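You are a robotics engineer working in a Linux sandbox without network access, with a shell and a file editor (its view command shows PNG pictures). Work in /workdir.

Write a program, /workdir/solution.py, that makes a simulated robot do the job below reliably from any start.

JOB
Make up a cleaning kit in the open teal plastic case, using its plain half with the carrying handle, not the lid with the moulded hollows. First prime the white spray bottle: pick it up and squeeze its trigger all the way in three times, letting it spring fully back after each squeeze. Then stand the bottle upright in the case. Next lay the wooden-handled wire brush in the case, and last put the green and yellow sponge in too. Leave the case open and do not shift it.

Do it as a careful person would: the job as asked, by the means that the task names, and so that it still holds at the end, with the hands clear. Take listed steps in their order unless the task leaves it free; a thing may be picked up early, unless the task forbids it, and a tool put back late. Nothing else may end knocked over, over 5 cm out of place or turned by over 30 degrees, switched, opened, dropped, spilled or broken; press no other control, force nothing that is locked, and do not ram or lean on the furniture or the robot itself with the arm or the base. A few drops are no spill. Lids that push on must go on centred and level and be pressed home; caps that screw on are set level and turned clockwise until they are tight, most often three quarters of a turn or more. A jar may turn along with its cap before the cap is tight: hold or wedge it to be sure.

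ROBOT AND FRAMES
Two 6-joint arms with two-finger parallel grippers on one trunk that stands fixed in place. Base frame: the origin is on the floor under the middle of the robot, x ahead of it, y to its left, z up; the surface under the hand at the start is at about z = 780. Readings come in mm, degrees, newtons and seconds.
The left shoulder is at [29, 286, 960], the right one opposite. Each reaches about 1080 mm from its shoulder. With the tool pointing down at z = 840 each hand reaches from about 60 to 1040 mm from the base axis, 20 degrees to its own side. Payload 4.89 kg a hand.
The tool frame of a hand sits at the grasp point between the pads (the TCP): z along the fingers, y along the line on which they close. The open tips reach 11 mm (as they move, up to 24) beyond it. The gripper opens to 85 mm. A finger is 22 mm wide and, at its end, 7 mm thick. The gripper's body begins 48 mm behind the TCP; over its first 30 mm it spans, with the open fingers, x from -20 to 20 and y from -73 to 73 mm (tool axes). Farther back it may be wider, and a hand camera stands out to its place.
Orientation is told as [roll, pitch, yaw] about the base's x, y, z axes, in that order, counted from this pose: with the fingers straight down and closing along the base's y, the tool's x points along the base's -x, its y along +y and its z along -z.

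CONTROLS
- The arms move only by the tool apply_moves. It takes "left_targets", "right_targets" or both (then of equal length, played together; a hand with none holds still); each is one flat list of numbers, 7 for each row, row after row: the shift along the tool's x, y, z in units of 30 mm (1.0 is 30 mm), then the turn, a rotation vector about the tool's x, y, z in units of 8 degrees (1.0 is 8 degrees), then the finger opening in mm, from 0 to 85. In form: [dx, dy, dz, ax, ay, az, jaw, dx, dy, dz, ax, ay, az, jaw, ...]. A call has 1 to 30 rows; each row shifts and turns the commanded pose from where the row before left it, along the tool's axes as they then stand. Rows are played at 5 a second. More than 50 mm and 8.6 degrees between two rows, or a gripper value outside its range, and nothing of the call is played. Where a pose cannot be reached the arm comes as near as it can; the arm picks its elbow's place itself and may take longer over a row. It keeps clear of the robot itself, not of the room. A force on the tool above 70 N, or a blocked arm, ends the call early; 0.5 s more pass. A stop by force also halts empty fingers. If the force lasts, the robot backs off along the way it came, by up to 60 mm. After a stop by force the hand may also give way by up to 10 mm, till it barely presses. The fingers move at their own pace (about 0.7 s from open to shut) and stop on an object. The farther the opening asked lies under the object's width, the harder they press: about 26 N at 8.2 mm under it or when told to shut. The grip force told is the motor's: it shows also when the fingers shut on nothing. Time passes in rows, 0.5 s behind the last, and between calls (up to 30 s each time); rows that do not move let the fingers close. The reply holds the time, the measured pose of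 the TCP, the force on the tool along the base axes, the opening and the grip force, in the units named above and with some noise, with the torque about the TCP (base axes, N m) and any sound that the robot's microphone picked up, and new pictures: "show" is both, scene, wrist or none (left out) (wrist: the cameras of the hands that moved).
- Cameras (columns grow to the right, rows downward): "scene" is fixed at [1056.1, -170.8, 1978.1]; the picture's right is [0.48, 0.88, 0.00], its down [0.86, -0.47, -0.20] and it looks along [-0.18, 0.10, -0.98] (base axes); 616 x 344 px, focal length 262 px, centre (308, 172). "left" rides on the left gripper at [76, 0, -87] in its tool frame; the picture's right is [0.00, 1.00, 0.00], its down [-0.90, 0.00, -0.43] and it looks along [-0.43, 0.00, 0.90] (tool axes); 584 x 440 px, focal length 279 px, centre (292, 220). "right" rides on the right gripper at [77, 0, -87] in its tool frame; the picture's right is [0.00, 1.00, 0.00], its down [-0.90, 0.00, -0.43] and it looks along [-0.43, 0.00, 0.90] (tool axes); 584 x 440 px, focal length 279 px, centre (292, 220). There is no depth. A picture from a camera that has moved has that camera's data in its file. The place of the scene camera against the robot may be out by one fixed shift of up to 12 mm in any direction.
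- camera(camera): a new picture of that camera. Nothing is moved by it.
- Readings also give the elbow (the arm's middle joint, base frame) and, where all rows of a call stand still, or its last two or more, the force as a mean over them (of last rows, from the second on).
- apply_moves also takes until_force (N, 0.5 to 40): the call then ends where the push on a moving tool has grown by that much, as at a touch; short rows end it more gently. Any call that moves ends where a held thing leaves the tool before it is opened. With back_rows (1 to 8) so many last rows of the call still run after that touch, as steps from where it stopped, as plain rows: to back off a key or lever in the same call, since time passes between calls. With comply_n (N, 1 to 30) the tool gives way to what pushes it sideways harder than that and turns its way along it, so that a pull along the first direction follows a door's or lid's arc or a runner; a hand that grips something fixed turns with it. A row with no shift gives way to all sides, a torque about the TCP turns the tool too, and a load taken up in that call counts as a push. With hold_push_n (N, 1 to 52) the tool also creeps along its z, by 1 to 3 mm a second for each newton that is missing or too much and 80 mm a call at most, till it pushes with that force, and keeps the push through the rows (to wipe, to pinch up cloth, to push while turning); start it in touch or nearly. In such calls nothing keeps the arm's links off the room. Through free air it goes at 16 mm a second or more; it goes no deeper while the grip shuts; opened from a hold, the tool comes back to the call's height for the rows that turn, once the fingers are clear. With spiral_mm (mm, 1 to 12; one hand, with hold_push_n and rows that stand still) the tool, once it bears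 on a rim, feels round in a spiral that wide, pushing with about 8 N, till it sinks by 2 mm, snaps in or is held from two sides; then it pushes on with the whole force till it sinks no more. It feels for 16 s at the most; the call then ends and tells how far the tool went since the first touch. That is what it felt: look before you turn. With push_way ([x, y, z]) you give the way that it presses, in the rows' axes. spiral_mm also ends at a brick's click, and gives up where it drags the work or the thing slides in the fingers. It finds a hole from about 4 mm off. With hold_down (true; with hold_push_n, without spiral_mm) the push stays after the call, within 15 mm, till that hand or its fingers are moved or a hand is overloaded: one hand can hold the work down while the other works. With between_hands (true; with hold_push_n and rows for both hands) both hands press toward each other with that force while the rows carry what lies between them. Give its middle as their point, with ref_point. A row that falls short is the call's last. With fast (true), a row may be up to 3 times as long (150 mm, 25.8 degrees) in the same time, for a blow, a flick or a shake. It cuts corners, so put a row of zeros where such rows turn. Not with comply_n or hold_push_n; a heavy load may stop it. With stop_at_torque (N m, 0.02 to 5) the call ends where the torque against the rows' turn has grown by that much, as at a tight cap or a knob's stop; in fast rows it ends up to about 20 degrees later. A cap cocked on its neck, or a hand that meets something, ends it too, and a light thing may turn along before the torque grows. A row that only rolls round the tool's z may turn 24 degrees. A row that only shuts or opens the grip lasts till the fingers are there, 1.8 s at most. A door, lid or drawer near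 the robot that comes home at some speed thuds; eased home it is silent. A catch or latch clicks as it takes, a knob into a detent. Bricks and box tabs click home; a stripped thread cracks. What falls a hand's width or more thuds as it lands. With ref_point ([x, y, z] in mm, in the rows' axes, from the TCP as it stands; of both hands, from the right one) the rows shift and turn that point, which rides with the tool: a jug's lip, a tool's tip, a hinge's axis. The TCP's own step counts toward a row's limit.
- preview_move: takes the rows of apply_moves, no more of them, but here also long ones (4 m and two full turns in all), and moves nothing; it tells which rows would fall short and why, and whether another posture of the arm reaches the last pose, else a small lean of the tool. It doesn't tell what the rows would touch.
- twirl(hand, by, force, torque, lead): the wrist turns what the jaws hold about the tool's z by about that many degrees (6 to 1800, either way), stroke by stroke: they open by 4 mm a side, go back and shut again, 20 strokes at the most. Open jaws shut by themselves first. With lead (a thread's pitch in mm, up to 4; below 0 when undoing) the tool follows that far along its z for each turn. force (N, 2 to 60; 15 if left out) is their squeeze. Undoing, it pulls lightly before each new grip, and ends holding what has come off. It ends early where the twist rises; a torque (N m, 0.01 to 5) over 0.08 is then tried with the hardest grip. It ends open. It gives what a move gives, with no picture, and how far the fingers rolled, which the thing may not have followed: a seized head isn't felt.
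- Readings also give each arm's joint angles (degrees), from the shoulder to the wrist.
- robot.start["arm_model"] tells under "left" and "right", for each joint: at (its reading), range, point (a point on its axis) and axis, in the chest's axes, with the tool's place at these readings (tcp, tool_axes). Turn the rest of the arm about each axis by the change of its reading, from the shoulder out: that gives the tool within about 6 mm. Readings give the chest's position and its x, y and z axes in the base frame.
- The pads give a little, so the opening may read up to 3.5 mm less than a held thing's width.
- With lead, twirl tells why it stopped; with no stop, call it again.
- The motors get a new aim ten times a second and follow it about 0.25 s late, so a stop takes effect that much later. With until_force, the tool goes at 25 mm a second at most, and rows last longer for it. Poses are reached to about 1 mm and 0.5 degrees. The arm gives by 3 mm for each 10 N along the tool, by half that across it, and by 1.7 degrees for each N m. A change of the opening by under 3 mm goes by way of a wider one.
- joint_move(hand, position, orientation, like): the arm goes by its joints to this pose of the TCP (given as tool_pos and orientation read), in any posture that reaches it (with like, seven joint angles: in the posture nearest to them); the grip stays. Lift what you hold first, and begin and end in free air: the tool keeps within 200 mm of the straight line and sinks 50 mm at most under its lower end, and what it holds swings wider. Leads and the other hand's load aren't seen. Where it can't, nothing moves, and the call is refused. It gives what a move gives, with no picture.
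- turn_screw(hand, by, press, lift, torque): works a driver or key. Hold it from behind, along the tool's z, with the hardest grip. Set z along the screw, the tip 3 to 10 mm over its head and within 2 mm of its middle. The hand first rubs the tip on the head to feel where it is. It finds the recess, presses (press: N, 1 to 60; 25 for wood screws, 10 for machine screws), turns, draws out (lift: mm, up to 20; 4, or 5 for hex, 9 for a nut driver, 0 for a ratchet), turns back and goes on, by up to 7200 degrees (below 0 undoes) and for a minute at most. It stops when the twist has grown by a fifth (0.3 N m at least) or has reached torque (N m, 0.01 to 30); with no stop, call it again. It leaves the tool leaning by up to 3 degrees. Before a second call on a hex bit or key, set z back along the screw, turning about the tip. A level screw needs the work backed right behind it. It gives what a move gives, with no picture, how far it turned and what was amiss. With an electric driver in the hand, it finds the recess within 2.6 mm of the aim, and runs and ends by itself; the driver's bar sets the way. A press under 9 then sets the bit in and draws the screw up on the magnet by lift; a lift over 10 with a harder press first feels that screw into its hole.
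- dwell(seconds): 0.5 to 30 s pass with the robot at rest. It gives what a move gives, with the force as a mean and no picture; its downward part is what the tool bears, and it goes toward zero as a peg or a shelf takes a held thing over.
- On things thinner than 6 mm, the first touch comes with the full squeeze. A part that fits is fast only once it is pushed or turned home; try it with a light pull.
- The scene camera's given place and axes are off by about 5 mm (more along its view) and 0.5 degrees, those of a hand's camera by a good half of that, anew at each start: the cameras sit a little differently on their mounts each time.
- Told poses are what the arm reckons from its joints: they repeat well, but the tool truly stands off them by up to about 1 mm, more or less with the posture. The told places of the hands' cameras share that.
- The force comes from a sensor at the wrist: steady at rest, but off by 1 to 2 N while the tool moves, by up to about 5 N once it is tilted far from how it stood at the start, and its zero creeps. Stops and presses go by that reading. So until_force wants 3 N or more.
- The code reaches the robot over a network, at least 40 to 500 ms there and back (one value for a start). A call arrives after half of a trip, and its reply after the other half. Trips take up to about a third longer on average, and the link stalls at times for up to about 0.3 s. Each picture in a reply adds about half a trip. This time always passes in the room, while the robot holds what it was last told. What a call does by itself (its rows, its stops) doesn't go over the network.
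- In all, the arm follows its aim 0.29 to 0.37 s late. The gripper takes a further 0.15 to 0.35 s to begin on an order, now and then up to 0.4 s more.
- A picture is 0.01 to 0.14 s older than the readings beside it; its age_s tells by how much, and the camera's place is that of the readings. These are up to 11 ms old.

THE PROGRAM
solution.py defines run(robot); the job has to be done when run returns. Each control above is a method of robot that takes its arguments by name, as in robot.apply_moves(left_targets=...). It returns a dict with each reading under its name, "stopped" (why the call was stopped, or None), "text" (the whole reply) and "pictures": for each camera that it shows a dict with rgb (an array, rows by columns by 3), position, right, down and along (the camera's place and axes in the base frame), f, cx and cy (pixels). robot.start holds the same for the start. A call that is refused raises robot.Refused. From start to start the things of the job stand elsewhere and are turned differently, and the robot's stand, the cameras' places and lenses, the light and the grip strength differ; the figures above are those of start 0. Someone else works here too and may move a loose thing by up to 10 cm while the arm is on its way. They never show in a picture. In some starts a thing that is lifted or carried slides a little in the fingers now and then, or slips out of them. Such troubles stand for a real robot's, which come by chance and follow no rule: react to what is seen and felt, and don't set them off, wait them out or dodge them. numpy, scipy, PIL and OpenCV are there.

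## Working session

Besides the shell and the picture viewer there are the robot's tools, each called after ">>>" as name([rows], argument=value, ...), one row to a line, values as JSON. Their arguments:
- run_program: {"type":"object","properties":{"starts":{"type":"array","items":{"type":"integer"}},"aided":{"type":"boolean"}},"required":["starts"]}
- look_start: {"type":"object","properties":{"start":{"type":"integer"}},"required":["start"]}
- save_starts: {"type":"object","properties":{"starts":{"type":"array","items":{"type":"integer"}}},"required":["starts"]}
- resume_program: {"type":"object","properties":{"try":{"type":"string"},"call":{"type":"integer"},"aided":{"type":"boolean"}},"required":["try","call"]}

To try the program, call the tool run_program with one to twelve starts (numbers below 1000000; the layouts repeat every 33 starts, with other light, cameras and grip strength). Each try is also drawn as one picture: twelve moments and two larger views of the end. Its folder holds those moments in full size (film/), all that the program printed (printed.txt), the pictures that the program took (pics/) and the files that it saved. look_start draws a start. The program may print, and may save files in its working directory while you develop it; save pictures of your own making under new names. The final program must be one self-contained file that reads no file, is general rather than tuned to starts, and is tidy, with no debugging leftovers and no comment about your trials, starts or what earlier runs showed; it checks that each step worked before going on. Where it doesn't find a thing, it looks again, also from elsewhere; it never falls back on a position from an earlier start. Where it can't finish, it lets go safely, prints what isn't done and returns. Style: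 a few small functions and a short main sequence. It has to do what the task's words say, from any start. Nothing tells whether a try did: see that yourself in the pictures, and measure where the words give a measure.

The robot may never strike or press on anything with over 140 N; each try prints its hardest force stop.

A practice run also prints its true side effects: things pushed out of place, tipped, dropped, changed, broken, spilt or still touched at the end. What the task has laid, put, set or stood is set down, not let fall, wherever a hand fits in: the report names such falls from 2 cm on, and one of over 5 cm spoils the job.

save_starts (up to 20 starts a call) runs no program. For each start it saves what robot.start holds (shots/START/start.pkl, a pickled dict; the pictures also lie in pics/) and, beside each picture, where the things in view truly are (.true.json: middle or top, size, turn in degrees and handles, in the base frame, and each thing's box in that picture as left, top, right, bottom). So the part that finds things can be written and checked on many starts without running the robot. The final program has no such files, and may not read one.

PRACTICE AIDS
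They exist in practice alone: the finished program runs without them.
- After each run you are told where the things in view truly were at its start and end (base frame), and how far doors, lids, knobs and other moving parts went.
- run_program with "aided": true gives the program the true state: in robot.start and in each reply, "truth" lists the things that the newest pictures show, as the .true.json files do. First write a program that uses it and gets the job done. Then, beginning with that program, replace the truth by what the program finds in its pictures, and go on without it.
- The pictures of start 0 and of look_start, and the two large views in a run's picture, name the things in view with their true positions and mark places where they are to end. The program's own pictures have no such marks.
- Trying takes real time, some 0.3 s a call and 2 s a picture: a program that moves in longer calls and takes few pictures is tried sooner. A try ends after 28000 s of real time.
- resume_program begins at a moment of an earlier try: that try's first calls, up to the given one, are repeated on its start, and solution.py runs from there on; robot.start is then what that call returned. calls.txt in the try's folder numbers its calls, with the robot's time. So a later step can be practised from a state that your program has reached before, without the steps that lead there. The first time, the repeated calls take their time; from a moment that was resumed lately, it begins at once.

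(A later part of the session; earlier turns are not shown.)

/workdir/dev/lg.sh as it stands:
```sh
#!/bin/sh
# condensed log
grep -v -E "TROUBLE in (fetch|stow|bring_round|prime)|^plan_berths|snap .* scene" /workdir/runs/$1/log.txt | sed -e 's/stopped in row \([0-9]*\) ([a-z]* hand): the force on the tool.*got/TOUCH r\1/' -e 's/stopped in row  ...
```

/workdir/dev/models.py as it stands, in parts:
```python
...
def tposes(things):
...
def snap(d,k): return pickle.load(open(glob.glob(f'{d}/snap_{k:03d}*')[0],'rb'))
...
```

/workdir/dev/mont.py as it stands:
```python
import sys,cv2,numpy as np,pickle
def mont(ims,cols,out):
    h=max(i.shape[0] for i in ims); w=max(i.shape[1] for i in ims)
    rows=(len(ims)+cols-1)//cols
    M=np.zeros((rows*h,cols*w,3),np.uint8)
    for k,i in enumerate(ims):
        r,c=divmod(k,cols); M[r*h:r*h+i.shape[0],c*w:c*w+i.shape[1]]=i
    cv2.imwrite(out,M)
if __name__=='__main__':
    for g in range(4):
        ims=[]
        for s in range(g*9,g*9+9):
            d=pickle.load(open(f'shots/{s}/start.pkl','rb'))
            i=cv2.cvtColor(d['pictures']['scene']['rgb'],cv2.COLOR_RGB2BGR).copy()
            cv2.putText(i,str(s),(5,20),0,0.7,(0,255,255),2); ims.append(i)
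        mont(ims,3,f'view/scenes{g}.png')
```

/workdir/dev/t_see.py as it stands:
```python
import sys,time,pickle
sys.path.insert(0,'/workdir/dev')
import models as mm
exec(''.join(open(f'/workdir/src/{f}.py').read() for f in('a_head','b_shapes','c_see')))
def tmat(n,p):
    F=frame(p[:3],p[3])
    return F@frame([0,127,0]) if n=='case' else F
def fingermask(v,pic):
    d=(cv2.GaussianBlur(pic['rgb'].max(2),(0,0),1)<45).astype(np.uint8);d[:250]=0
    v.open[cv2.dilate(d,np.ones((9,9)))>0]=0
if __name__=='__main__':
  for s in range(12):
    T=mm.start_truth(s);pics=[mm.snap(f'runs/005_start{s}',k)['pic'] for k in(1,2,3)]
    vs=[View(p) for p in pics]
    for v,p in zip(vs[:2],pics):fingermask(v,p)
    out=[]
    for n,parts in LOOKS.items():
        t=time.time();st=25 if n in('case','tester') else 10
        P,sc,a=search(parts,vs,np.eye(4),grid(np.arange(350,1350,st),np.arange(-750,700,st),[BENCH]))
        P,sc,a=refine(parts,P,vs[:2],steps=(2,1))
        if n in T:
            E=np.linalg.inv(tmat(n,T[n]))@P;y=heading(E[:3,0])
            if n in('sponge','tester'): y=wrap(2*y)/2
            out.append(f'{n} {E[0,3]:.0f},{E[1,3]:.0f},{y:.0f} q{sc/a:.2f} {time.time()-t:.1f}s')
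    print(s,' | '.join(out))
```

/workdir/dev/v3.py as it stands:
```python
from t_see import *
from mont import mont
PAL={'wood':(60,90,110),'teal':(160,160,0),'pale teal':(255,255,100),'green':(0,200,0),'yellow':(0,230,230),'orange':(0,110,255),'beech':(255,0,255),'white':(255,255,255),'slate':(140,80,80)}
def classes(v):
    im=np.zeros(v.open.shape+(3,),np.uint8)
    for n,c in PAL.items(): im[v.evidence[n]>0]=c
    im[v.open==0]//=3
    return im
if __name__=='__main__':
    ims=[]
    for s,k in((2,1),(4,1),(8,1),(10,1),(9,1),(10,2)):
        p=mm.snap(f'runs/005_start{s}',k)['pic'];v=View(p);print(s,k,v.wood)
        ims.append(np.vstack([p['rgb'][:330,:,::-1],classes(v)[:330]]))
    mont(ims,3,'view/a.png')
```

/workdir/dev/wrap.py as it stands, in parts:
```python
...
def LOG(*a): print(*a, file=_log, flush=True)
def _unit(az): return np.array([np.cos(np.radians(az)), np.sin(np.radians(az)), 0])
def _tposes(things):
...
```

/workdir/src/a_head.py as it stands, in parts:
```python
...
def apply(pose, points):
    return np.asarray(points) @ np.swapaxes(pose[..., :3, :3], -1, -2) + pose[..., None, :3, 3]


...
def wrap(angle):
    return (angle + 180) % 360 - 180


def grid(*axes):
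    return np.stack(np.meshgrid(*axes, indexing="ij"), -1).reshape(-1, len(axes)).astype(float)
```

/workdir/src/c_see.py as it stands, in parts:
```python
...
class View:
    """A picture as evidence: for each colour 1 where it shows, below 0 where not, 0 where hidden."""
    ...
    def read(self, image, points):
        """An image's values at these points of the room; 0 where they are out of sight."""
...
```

```bash
cd /workdir; cat > dev/holds.py <<'E'
import sys,glob,pickle,numpy as np
sys.path.insert(0,'/workdir');sys.path.insert(0,'/workdir/dev')
N={'bottle':'spray bottle','brush':'wire brush','sponge':'sponge'};H={'bottle':135,'brush':20,'sponge':16}
for r in sys.argv[1:]:
    print('==',r)
    for f in sorted(glob.glob(f'/workdir/runs/{r}/snap*')):
        s=pickle.load(open(f,'rb'))
        for h,(n,P) in s['loads'].items():
            T={t['name']:t for t in s['truth']}.get(N[n])
            if not T: print(f[-13:-4],n,'unseen');continue
            tl=s['tools'][h];a=np.radians(T.get('yaw',np.degrees(np.arctan2(P[1,0],P[0,0])))+(180 if n=='bottle' else 0));d=np.array(T['centre'])-tl[:3,3]
            print(f.split('snap_')[1][:5],h[0],n,'centre-tcp x %.0f y %.0f z %.0f'%(d[0]*np.cos(a)+d[1]*np.sin(a),-d[0]*np.sin(a)+d[1]*np.cos(a),d[2]),'tilt',T.get('tilt'),'tooltilt %.0f'%np.degrees(np.arccos(-tl[2,2])),'z %.0f'%tl[2,3])
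E
python3 dev/holds.py 010_start2 010_start4 010_start6 010_start7; for s in 2 4 6 7; do echo == $s; dev/lg.sh 010_start$s | grep -E "LEFT|heard: [^c]|g0.[0-9] *$" | grep -E "LEFT|heard|w.*(9\.[0-9]|1[0-4]\.[0-9]) "; done
```

```text
== 010_start2
006_l l bottle centre-tcp x 6 y -1 z -119 tilt 0 tooltilt 70 z 1069
007_l l bottle centre-tcp x -3 y -1 z -123 tilt 4 tooltilt 65 z 1068
010_r r bottle centre-tcp x 10 y 0 z -157 tilt 3 tooltilt 40 z 1073
016_r r bottle centre-tcp x 7 y 1 z -123 tilt 0 tooltilt 40 z 1073
017_l r bottle centre-tcp x 3 y 0 z -124 tilt 2 tooltilt 38 z 1077
018_l r bottle centre-tcp x 6 y 1 z -124 tilt 1 tooltilt 38 z 1077
019_l r bottle centre-tcp x 6 y 1 z -124 tilt 1 tooltilt 38 z 1077
020_l r bottle centre-tcp x 7 y 1 z -124 tilt 0 tooltilt 38 z 1077
026_r r bottle centre-tcp x 4 y 0 z -119 tilt 0 tooltilt 40 z 1068
027_r r bottle centre-tcp x -3 y 1 z -120 tilt 3 tooltilt 36 z 1121
033_r r bottle centre-tcp x -4 y 2 z -112 tilt 0 tooltilt 40 z 1070
034_r r bottle centre-tcp x -3 y 1 z -112 tilt 0 tooltilt 40 z 1117
037_l l brush centre-tcp x -13 y -1 z -15 tilt 0 tooltilt 0 z 850
038_l l brush centre-tcp x -14 y 0 z -16 tilt 5 tooltilt 0 z 853
041_r r brush centre-tcp x -16 y 1 z -15 tilt 0 tooltilt 10 z 850
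042_r r brush centre-tcp x -16 y 0 z -15 tilt 1 tooltilt 11 z 916
045_r r sponge centre-tcp x 5 y 1 z -19 tilt None tooltilt 10 z 843
046_r r sponge centre-tcp x 4 y 0 z -19 tilt None tooltilt 10 z 916
== 010_start4
006_r r bottle centre-tcp x -2 y -0 z -119 tilt 0 tooltilt 60 z 1069
007_l r bottle centre-tcp x -15 y -1 z -120 tilt 6 tooltilt 52 z 1065
008_l r bottle centre-tcp x -10 y -1 z -122 tilt 3 tooltilt 51 z 1065
019_r r bottle centre-tcp x 0 y -1 z -120 tilt 0 tooltilt 60 z 1070
020_l r bottle centre-tcp x -15 y -1 z -120 tilt 7 tooltilt 52 z 1066
021_l r bottle centre-tcp x -10 y -1 z -121 tilt 4 tooltilt 52 z 1066
022_l r bottle centre-tcp x -7 y -1 z -122 tilt 2 tooltilt 52 z 1066
023_r r bottle centre-tcp x 2 y -1 z -126 tilt 2 tooltilt 53 z 1131
== 010_start6
006_r r bottle centre-tcp x 7 y 1 z -120 tilt 0 tooltilt 20 z 1070
007_l r bottle centre-tcp x 8 y 0 z -126 tilt 0 tooltilt 20 z 1060
008_l r bottle centre-tcp x 8 y -0 z -126 tilt 0 tooltilt 20 z 1060
009_l r bottle centre-tcp x 8 y -0 z -126 tilt 0 tooltilt 20 z 1060
010_l r bottle centre-tcp x 8 y -0 z -126 tilt 0 tooltilt 20 z 1060
011_r r bottle centre-tcp x 7 y 1 z -132 tilt 0 tooltilt 19 z 1134
014_l l brush centre-tcp x -16 y -0 z -11 tilt 0 tooltilt 0 z 847
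015_l l brush centre-tcp x -14 y -0 z -14 tilt 9 tooltilt 9 z 850
018_r r brush centre-tcp x -16 y 0 z -13 tilt 0 tooltilt 0 z 848
029_r r brush centre-tcp x -16 y 0 z -14 tilt 1 tooltilt 10 z 848
030_r r brush centre-tcp x -16 y 1 z -15 tilt 6 tooltilt 14 z 912
033_r r sponge centre-tcp x 2 y 0 z -23 tilt None tooltilt 0 z 840
== 010_start7
006_r r bottle centre-tcp x -5 y 1 z -122 tilt 0 tooltilt 30 z 1070
007_r r bottle centre-tcp x 16 y -1 z -127 tilt 9 tooltilt 18 z 1074
010_r r bottle centre-tcp x -0 y 0 z -120 tilt 0 tooltilt 60 z 1069
011_l r bottle centre-tcp x -3 y -0 z -124 tilt 1 tooltilt 55 z 1070
012_l r bottle centre-tcp x 1 y 1 z -124 tilt 1 tooltilt 55 z 1070
013_l r bottle centre-tcp x 5 y 1 z -124 tilt 3 tooltilt 54 z 1070
014_l r bottle centre-tcp x 7 y 1 z -125 tilt 4 tooltilt 54 z 1070
015_r r bottle centre-tcp x -2 y -1 z -126 tilt 0 tooltilt 51 z 1133
021_r r bottle centre-tcp x 12 y 0 z -113 tilt 5 tooltilt 60 z 1069
022_r r bottle centre-tcp x 13 y 0 z -116 tilt 5 tooltilt 51 z 1138
025_r r brush centre-tcp x -17 y 0 z -14 tilt 0 tooltilt 0 z 849
026_r r brush centre-tcp x -19 y 0 z -13 tilt 5 tooltilt 5 z 917
042_r r brush centre-tcp x -13 y 0 z -6 tilt 0 tooltilt 0 z 848
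043_r r brush centre-tcp x -11 y -0 z -9 tilt 8 tooltilt 10 z 855
== 2
 #13 t39.2 l n1 [981,166,1035,39,70] F[-2.4,2.0,-5.4] w24.0/85.1 g33.1 LEFT r1
 #30 t75.1 l n1 [429,479,1201,0,0] F[0.2,-0.3,0.2] w85.1/9.9 g0.0 LEFT r1
 #31 t76.2 l n1 [429,479,1201,0,0] F[0.5,-0.3,0.1] w85.1/9.9 g0.0 
 #32 t77.3 r n1 [796,-4,1074,16,40] F[-0.2,1.1,1.0] w85.1/9.9 g0.3 
 #33 t78.8 r n1 [796,-4,1074,16,40] F[0.1,0.5,1.0] w85.1/29.9 g0.1 
 #34 t80.5 r n4 [796,-5,1143,16,40] F[-0.4,0.9,0.2] w85.1/29.9 g0.0 
 #35 t83.8 l n12 [560,220,1300,-5,12] F[0.3,0.4,0.3] w85.1/29.9 g0.1 
 #75 t195.4 r n28 [739,-129,1138,26,39] F[-1.8,1.4,1.3] w84.7/9.7 g0.1 LEFT r14 heard: thud
 #76 t196.4 l n1 [428,480,1201,0,0] F[1.2,0.3,0.6] w84.7/9.7 g0.0 
 #77 t197.5 r n1 [739,-128,1137,26,38] F[-0.6,0.6,1.2] w84.7/9.7 g0.0 
 #78 t199.2 r n1 [739,-128,1137,26,38] F[-0.7,0.7,1.1] w84.7/29.7 g0.1 
 #79 t200.9 r n4 [739,-128,1207,26,38] F[-0.7,0.9,0.6] w84.7/29.7 g0.2 
 #80 t204.2 l n12 [558,220,1301,-5,12] F[0.3,1.1,-0.1] w84.7/29.7 g0.1 
== 4
 #48 t139.1 r n3 [664,-118,1070,22,60] F[0.7,3.1,-0.2] w85.3/9.9 g0.1 
 #49 t140.1 l n1 [430,480,1200,0,1] F[0.1,-0.1,0.7] w85.3/9.9 g0.1 LEFT r1
 #50 t141.3 r n1 [664,-118,1070,22,60] F[0.6,3.1,0.1] w85.3/9.9 g0.0 
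 #51 t142.9 r n1 [664,-118,1070,22,60] F[0.4,3.1,0.0] w85.3/29.9 g0.1 
 #52 t144.8 r n4 [664,-118,1140,22,60] F[0.3,2.9,0.0] w85.3/29.9 g0.1 
 #53 t148.2 l n12 [561,219,1300,-5,12] F[-0.2,0.4,0.1] w85.3/29.9 g0.0 
== 6
 #74 t200.8 r n30 [666,84,913,47,0] F[-0.5,0.2,0.7] w85.0/14.3 g0.0 LEFT r14
 #75 t201.7 l n1 [433,479,1200,0,0] F[-0.5,-0.5,-0.1] w85.0/14.3 g0.1 
 #76 t202.6 r n1 [665,84,913,47,0] F[-0.3,0.3,0.6] w85.0/14.3 g0.1 
== 7
 #86 t218.9 r n1 [967,-266,1047,-122,-40] F[0.3,-0.1,0.3] w85.2/59.6 g0.0 
 #87 t220.7 r n5 [967,-266,1139,-122,-40] F[0.5,0.3,-0.2] w85.2/59.6 g0.0 
 #89 t224.6 l n1 [429,480,1200,0,0] F[-0.2,0.7,0.1] w85.2/59.6 g0.1 
 #90 t231.8 r n30 [550,-298,1139,6,-20] F[-1.1,-0.1,0.7] w85.2/49.6 g0.2 
 #91 t238.0 r n27 [508,135,904,132,0] F[-0.3,0.3,0.7] w85.2/49.6 g0.0 
 #93 t239.5 r n2 [510,134,904,133,0] F[0.0,0.1,0.6] w85.2/49.6 g0.0 
 #94 t244.4 r n14g [510,134,814,133,0] F[0.0,1.0,0.6] w85.2/49.6 g0.2 
 #101 t259.7 l n1 [429,479,1200,0,0] F[0.3,1.0,-0.1] w85.2/29.6 g0.0 
 #136 t349.4 r n1 [879,-376,816,-96,0] F[2.6,0.9,2.2] w85.2/69.6 g0.0 
```

```bash
cd /workdir; dev/lg.sh 010_start4 | sed -n '/^prime/,/^recover/p' | head -30; dev/lg.sh 010_start6 | grep -B12 -A3 "brush is no longer" | head -40; dev/lg.sh 010_start2 | grep -n -B3 -A1 "no longer"
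```

```text
prime
 #16 t48.0 r n30 [669,-113,1065,20,52] F[0.6,2.8,-7.8] w85.3/24.1 g32.8 
 #17 t54.1 l n25 [625,-2,1032,-70,85] F[0.6,-1.4,2.5] w85.3/24.1 g0.1 
 #18 snap 7 left
 fit bottle q0.82 a30085 at [ 631 -127 816.] 20 moved [-20.9 0 -3.5] 0.0 ERR [-3.6 0.9 4.9] yaw -0.0 pitch 8.5 tt 6
 #19 t61.1 l n18g [672,-105,1015,-70,85] F[0.8,-1.0,2.5] w85.3/24.1 g0.2 
squeeze
 #20 t65.7 l n10 [664,-104,1016,-70,85] F[-0.3,-1.1,1.0] w50.7/24.1 g32.4 heard: click
 #21 t66.9 l n1 [664,-104,1016,-70,85] F[-0.5,-0.7,-0.5] w50.7/24.1 g32.3 
 #22 t70.7 l n8 [670,-105,1015,-70,85] F[0.4,-1.5,2.9] w76.5/24.1 g0.1 
 #23 t72.2 l n1 [670,-105,1015,-70,85] F[0.3,-1.7,3.0] w85.3/24.1 g0.0 
 #24 t75.3 l n6 [633,3,1025,-70,85] F[1.0,-1.8,2.7] w85.3/24.1 g0.0 
 #25 snap 8 left
 fit bottle q0.85 a44693 at [ 522 -167 913.] 20 moved [-128.7 -0 78.8] -0.0 ERR [-48.2 1.2 64.8] yaw -0.0 pitch 45.5 tt 3
 #26 t81.9 l n18g [662,-94,1042,-70,85] F[0.8,-2.0,2.7] w85.3/24.1 g0.0 TOUCH r16
recover
prime
 #68 t186.7 r n5 [666,-51,1066,30,52] F[0.0,1.9,-7.7] w85.3/24.1 g32.6 
 #69 t192.7 l n25 [605,52,1033,-60,85] F[0.6,-1.5,3.3] w85.3/24.1 g0.0 
 #70 snap 20 left
 fit bottle q0.80 a30031 at [638 -66 815.] 30 moved [-13.9 -0 -5.1] -0.0 ERR [0.2 1.5 3.6] yaw -0.0 pitch 6.2 tt 7
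 #71 t199.7 l n18g [668,-41,1015,-60,85] F[0.4,-1.2,3.1] w85.3/24.1 g0.0 
squeeze
 #72 t203.5 l n10 [660,-42,1015,-60,85] F[-0.5,-4.0,3.0] w50.3/24.1 g31.3 heard: click
 #73 t204.8 l n1 [660,-42,1015,-60,85] F[-0.4,-4.2,2.9] w50.3/24.1 g31.1 
 #74 t208.2 l n8 [666,-41,1015,-60,85] F[0.1,-1.4,3.6] w76.5/24.1 g0.0 
 #75 t209.9 l n1 [667,-41,1015,-60,85] F[0.0,-1.8,3.4] w85.3/24.1 g0.1 
 #76 t212.1 l n6 [610,58,1025,-60,85] F[0.7,-1.8,2.8] w85.3/24.1 g0.1 
 #77 snap 21 left
 fit bottle q0.78 a30484 at [647 -61 815.] 30 moved [10.5 -0 0.5] 0.0 ERR [0.1 1.4 4.3] yaw -0.0 pitch 3.9 tt 4
49-TROUBLE in pick_up the bottle has slid down to the fingertips
50-recover
51- #30 t75.1 l n1 [429,479,1201,0,0] F[0.2,-0.3,0.2] w85.1/9.9 g0.0 LEFT r1
52:TROUBLE in recover the bottle is no longer between the fingers
53-recover
```

```bash
cd /workdir; cat > dev/sv.py <<'E'
import sys,glob,pickle,cv2,numpy as np
sys.path.insert(0,'/workdir/dev')
from v3 import *
ims=[]
for a in sys.argv[1:]:
    r,k=a.split(':');c=k.endswith('c');k=int(k.rstrip('c'))
    s=mm.snap(f'/workdir/runs/{r}',k);v=View(s['pic'],s['wood']);v.open=s['open']
    for im in [s['pic']['rgb'][...,::-1].copy()]+([classes(v)] if c else []):
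        if s['cam']!='scene':im=im[::-1,::-1].copy()
        cv2.putText(im,a,(5,20),0,.6,(0,255,255),2);ims.append(im)
mont(ims,3 if len(ims) in(3,5,6,9) else 4 if len(ims)>6 else 2,'/workdir/view/a.png')
E
python3 dev/sv.py 010_start5:1c 010_start6:23 010_start6:33 010_start6:37 010_start7:45c 010_start4:8c; dev/lg.sh 010_start6 | sed -n '/^fetch sponge/,$p' | head -28
```

```text
fetch sponge
 margin 8.3 cpu 0.3
pick_up right sponge
 #118 t302.5 l n1 [432,478,1201,0,0] F[-0.2,-0.4,-0.1] w85.0/42.0 g0.1 
 #119 t308.9 r n25 [767,100,902,35,0] F[-0.5,-0.2,0.7] w85.0/84.7 g0.1 
 #120 snap 32 right
 fit sponge q1.00 a11680 at [763 98 780.] 36 moved [-5 0 0.] 1.3 ERR [-1.2 0 0 ] yaw 0.7 pitch -0.0 tt None
 #121 t310.2 r n2 [763,97,903,36,0] F[-0.2,0.1,0.1] w85.0/84.7 g0.1 
 #122 t315.1 r n14g [762,98,812,36,0] F[-0.2,0.0,0.3] w85.0/84.7 g0.1 
 #123 t317.6 r n1 [762,98,815,36,0] F[-0.2,0.5,4.5] w85.0/45.1 g7.0 
 #124 t319.0 r n3 [763,99,840,36,0] F[-0.4,-0.2,0.2] w85.0/52.5 g5.9 
 #125 snap 33 right
 fit sponge q0.86 a27699 at [763 99 801.] 36 moved [ 0.7 0 -11.5] -0.0 ERR [-2.2 0 -0.4] yaw 0.7 pitch -3.6 tt None
TROUBLE in pick_up the sponge has slid down to the fingertips
recover
 #126 t320.2 l n1 [432,478,1201,0,0] F[-0.4,-0.7,0.7] w85.0/44.8 g0.1 
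 #127 t321.1 r n1 [763,99,840,36,0] F[-0.4,-0.2,-0.1] w85.0/44.8 g4.8 
 #128 t323.4 r n7g [764,99,817,36,-3] F[-0.6,0.0,2.1] w85.0/44.8 g6.0 TOUCH r6
 #129 t324.8 r n1 [764,100,818,36,-3] F[0.1,0.1,0.1] w85.0/64.8 g0.0 
 #130 t326.3 r n4 [764,100,887,36,-3] F[-0.2,-0.2,-0.1] w85.0/64.8 g0.0 
survey
 #131 t329.4 l n12 [560,217,1301,-5,12] F[0.5,-0.5,0.3] w85.0/64.8 g0.1 
 #132 t335.0 r n22 [623,-258,1302,5,12] F[-0.1,-0.4,0.7] w85.0/84.7 g0.1 
 #133 snap 34 left
 #134 snap 35 right
 fit sponge q0.53 a609 at [1391 -473 780.] -34 moved [0 0 0.] -0.0 ERR [ 734.7 -294.5 -487 ] yaw -40.9 pitch -0.0 tt None
 fit case q0.35 a65266 at [ 999 -276 780.] -65 moved [0 1 0.] 0.0 ERR [3.5 0.9 0 ] yaw -1.0 pitch -0.0 tt 0
 fit tester q0.49 a20539 at [963 260 780.] 44 moved [1 2 0.] 0.4 
```

View /workdir/view/a.png

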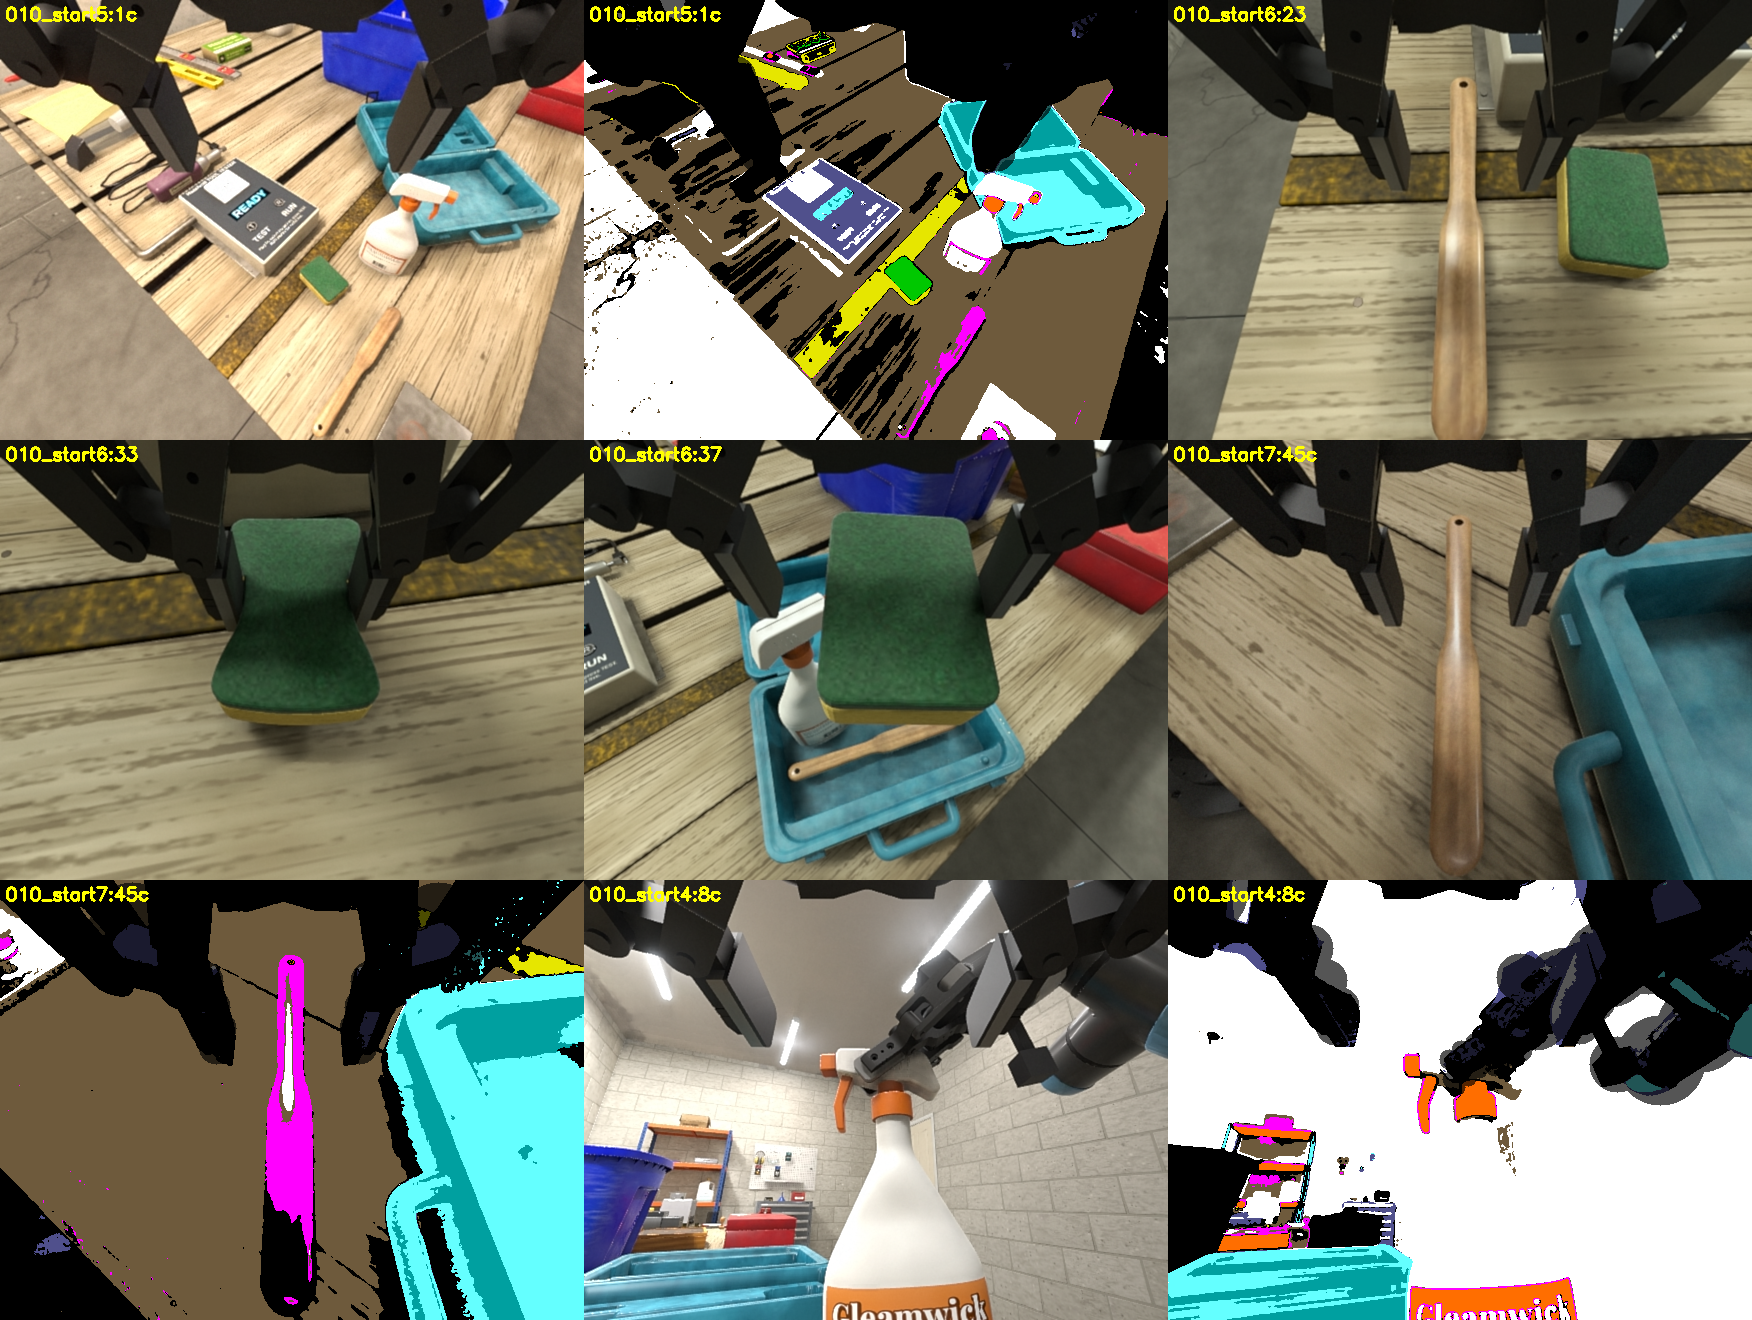

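```bash
cd /workdir; cat > dev/coll.py <<'E'
import glob,pickle,json
from t_see import *
src=open('/workdir/dev/wrap.py').read();exec(src[src.index('def _unit'):src.index('_S = {')])
def collect(pats):
    out=[]
    for pat in pats:
        for f in sorted(glob.glob(f'/workdir/runs/{pat}/snap*')):
            s=pickle.load(open(f,'rb'))
            if 'open' not in s or not s['truth']:continue
            v=View(s['pic'],s['wood']);v.open=s['open'];v.rgb=s['pic']['rgb'];v.f=f;v.s=s
            out.append((v,_tposes(s['truth'])))
    return out
def tone_of(v):
    rgb = cv2.GaussianBlur(v.rgb.astype(np.float32), (0, 0), .8) + 3
    tone = np.dstack([np.log(rgb[..., :2] / rgb[..., 1:]), rgb.max(2)]);return (tone - [*v.wood[:2], 0]) / [1, 1, v.wood[2]]
E
cat > dev/scat.py <<'E'
from coll import *
D=collect(['007*','010*'])
for s in range(40):
    st=pickle.load(open(f'/workdir/shots/{s}/start.pkl','rb'))
    for c in('left','right'):
        v=View(st['pictures'][c]);v.rgb=st['pictures'][c]['rgb'];fingermask(v,st['pictures'][c]);v.s={'loads':{},'cam':c}
        D.append((v,_tposes(json.load(open(f'/workdir/shots/{s}/pics/000_{c}.true.json'))['things'])))
A=[];B=[];W=[]
for v,T in D:
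    if v.s['cam']=='scene':continue
    t=tone_of(v)
    if 'brush' in T and T['brush'][1]==0 and abs(T['brush'][0][2,3]-780)<3 and not v.s['loads']:
        P=T['brush'][0];a=v.read(t,apply(P,np.r_[grid(range(-120,0,3),[-3,3],[36]),grid(range(5,121,3),[-7,0,7],[37])]));A.append(a[a[:,2]>0])
        a=v.read(t,apply(P,grid(range(-120,121,5),[-70,-50,50,70],[0])));W.append(a[a[:,2]>0])
    if 'sponge' in T and abs(T['sponge'][0][2,3]-780)<3:
        m=(v.evidence['yellow']>0).astype(np.uint8);m=cv2.morphologyEx(m,cv2.MORPH_CLOSE,np.ones((5,5)));m=cv2.erode(m,np.ones((5,5)))>0
        a=t[m&(t[...,2]<1)];B.append(a[::max(1,len(a)//200)])
A,B,W=map(np.vstack,(A,B,W));print(len(A),len(B),len(W))
def h(X,i,j,ri,rj):
    H=np.histogram2d(X[:,j],X[:,i],[100,100],[rj,ri])[0];return cv2.resize(np.uint8(255*np.clip(H/np.percentile(H[H>0],97),0,1)**.5)[::-1],(500,500),interpolation=0)
ims=[]
for i,j,ri,rj in((0,1,(-.2,.3),(-.3,.7)),(1,2,(-.3,.7),(0,2)),(0,2,(-.2,.3),(0,2))):
    im=np.dstack([h(X,i,j,ri,rj) for X in(W,B,A)])
    for k in range(11):
        cv2.putText(im,'%.2f'%(ri[0]+k/10*(ri[1]-ri[0])),(k*50,495),0,.35,(255,255,255));cv2.putText(im,'%.1f'%(rj[0]+k/10*(rj[1]-rj[0])),(0,500-k*50),0,.35,(255,255,255))
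        im[:,min(k*50,499)]|=50;im[min(k*50,499)]|=50
    ims.append(im)
cv2.imwrite('/workdir/view/a.png',np.hstack(ims))
E
python3 dev/scat.py; python3 - <<'E'
import sys;sys.path.insert(0,'/workdir/dev')
from coll import *
s=mm.snap('/workdir/runs/010_start6',23);T=_tposes(s['truth']);print({n:(np.linalg.inv(T['brush'][0])@T[n][0])[:3,3].round(0) for n in T},{n:(np.linalg.inv(T['brush'][0])@p)[:3,3].round(0) for n,p in s['things'].items()}, [t for t in s['truth'] if t['name']=='wire brush'])
E
```

```text
Traceback (most recent call last):
  File "/workdir/dev/scat.py", line 7, in <module>
    D.append((v,_tposes(json.load(open(f'/workdir/shots/{s}/pics/000_{c}.true.json'))['things'])))
                ^^^^^^^
NameError: name '_tposes' is not defined
Traceback (most recent call last):
  File "<stdin>", line 3, in <module>
NameError: name '_tposes' is not defined
```

View /workdir/view/a.png

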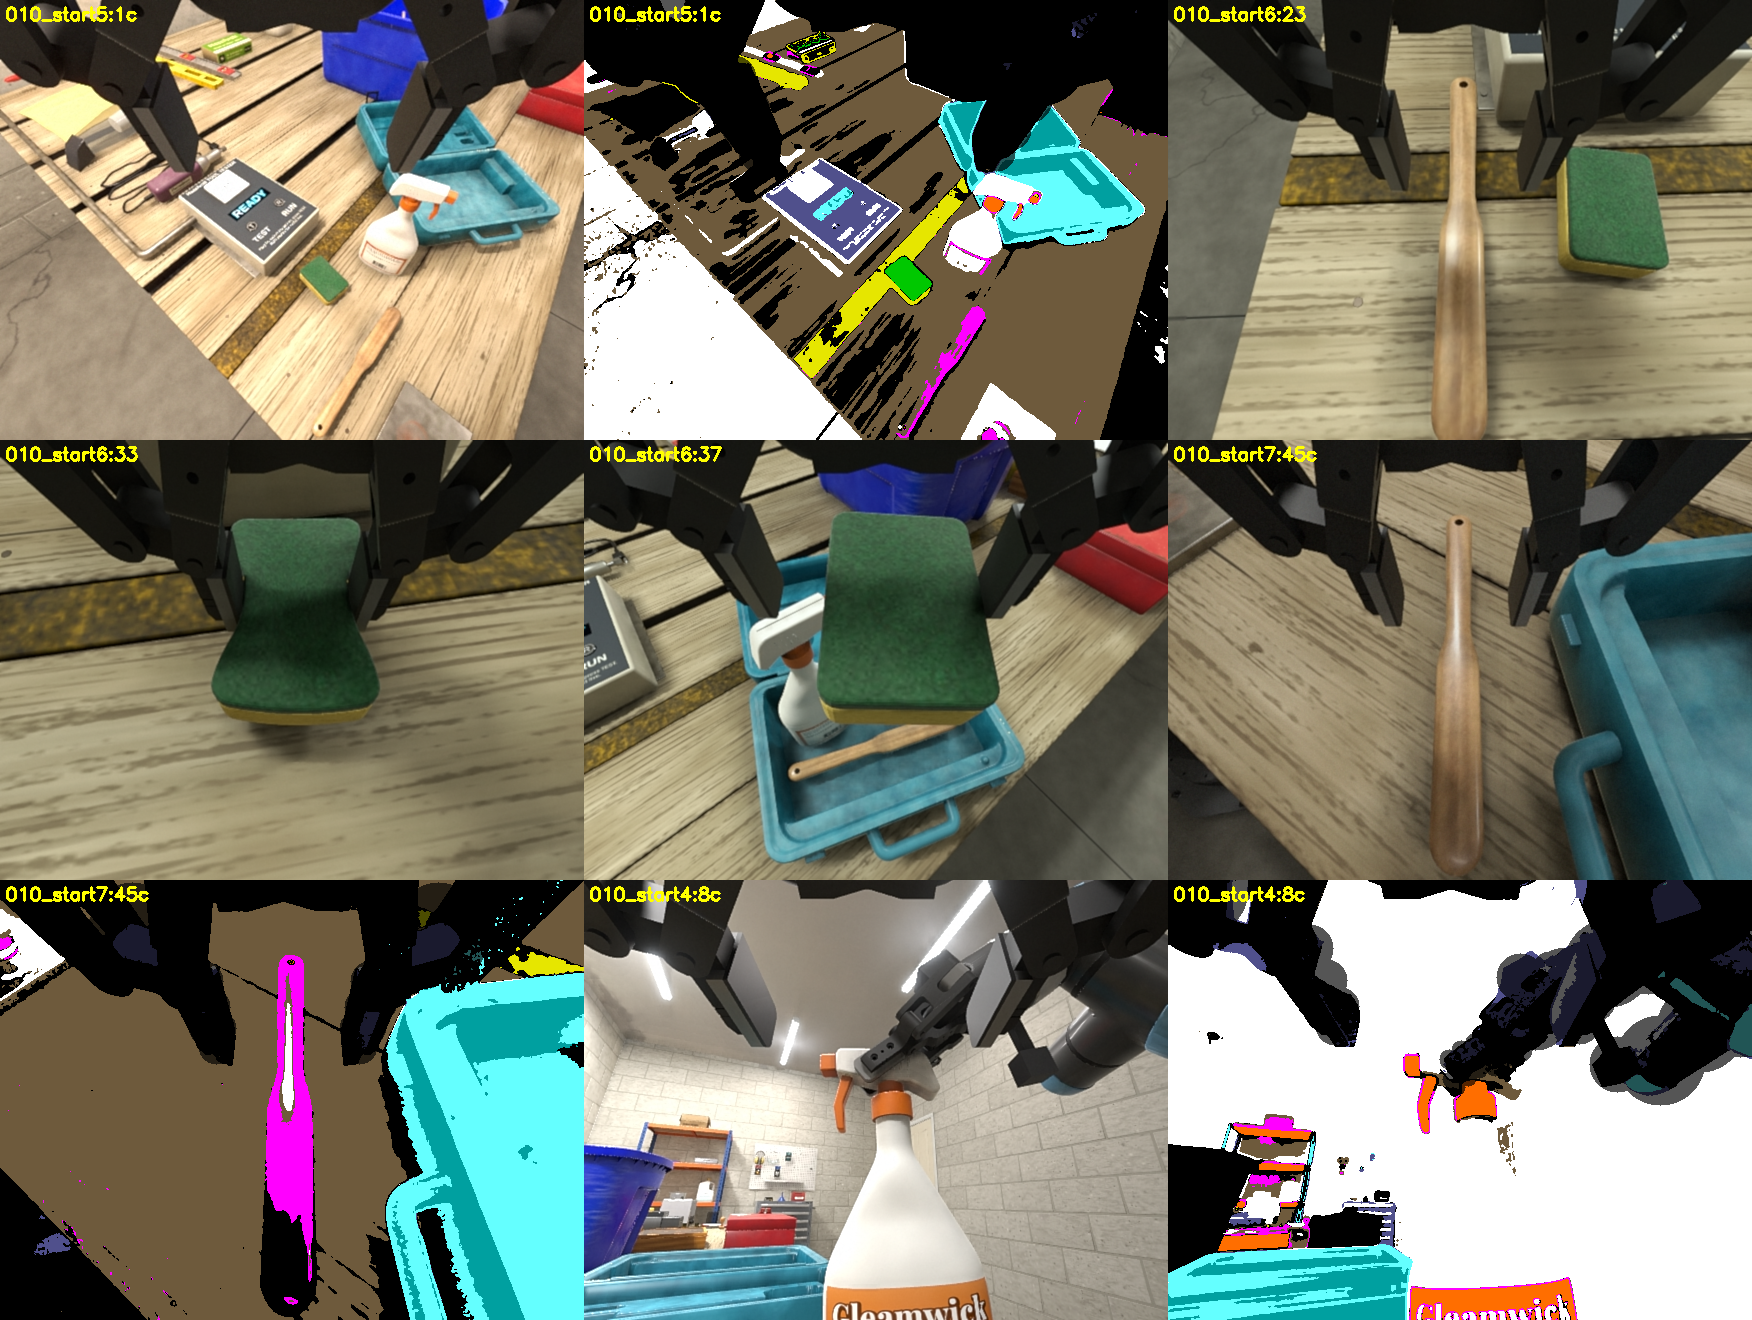

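```bash
cd /workdir; echo "tposes=_tposes" >> dev/coll.py; sed -i 's/_tposes/tposes/' dev/scat.py; python3 dev/scat.py; python3 - <<'E'
import sys;sys.path.insert(0,'/workdir/dev')
from coll import *
s=mm.snap('/workdir/runs/010_start6',23);T=tposes(s['truth']);print({n:(np.linalg.inv(T['brush'][0])@T[n][0])[:3,3].round(0) for n in T},{n:(np.linalg.inv(T['brush'][0])@p)[:3,3].round(0) for n,p in s['things'].items()}, [t for t in s['truth'] if t['name']=='wire brush'])
E
```

```text
{'bottle': array([117., 447.,   8.]), 'brush': array([0., 0., 0.]), 'sponge': array([-14., 113.,   0.]), 'case': array([ 61., 545.,   0.])} {'sponge': array([-18., 114.,   0.]), 'case': array([ 62., 545.,   0.]), 'tester': array([-269.,  127.,    0.]), 'bottle': array([116., 444.,   8.]), 'brush': array([-6.,  1.,  0.])} [{'name': 'wire brush', 'centre': [678.0, 173.0, 800.0], 'size': [266.0, 30.0, 40.0], 'yaw': -138.0, 'tilt': 0, 'foot_top_z': [780.0, 820.0], 'handles': [[734.0, 224.0, 813.0]]}]bash:  3285 Killed                     python3 dev/scat.py
```

View /workdir/view/a.png

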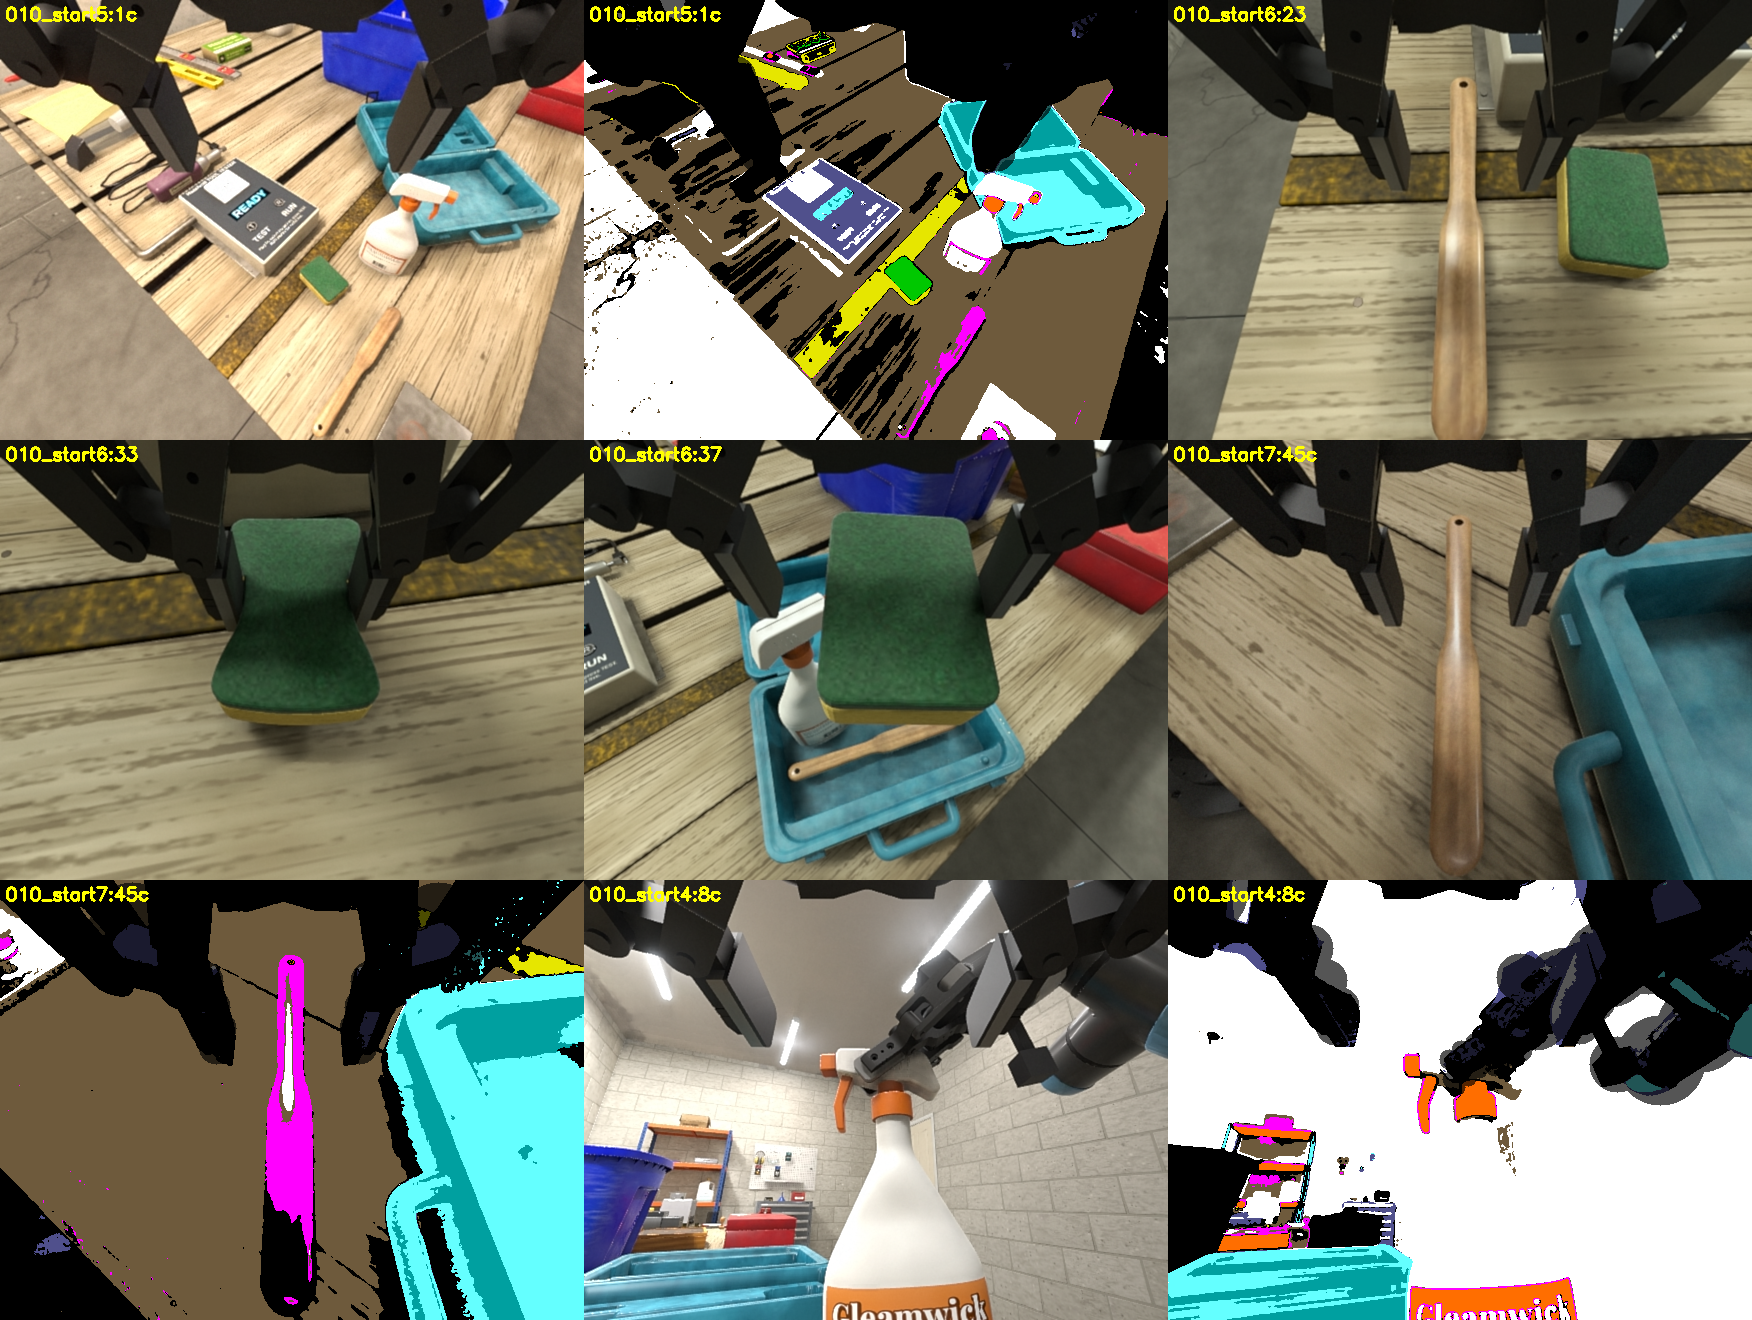

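```bash
cd /workdir; python3 - <<'E'
p='dev/coll.py';s=open(p).read()
s=s.replace("    out=[]\n","").replace("out.append((v,_tposes(s['truth'])))","yield v,_tposes(s['truth'])").replace("    return out\n","")
s+='''
def shots():
    for s in range(40):
        st=pickle.load(open(f'/workdir/shots/{s}/start.pkl','rb'))
        for c in('left','right'):
            v=View(st['pictures'][c]);v.rgb=st['pictures'][c]['rgb'];fingermask(v,st['pictures'][c]);v.s={'loads':{},'cam':c};v.f=f'{s}{c}'
            yield v,tposes(json.load(open(f'/workdir/shots/{s}/pics/000_{c}.true.json'))['things'])
'''
open(p,'w').write(s)
p='dev/scat.py';s=open(p).read()
a=s.index("D=collect");b=s.index("A=[];B")
s=s[:a]+"import itertools\nD=itertools.chain(collect(['007*','010*']),shots())\n"+s[b:]
open(p,'w').write(s)
E
rm view/a.png; python3 dev/scat.py
```

```text
16578 53238 16857
```

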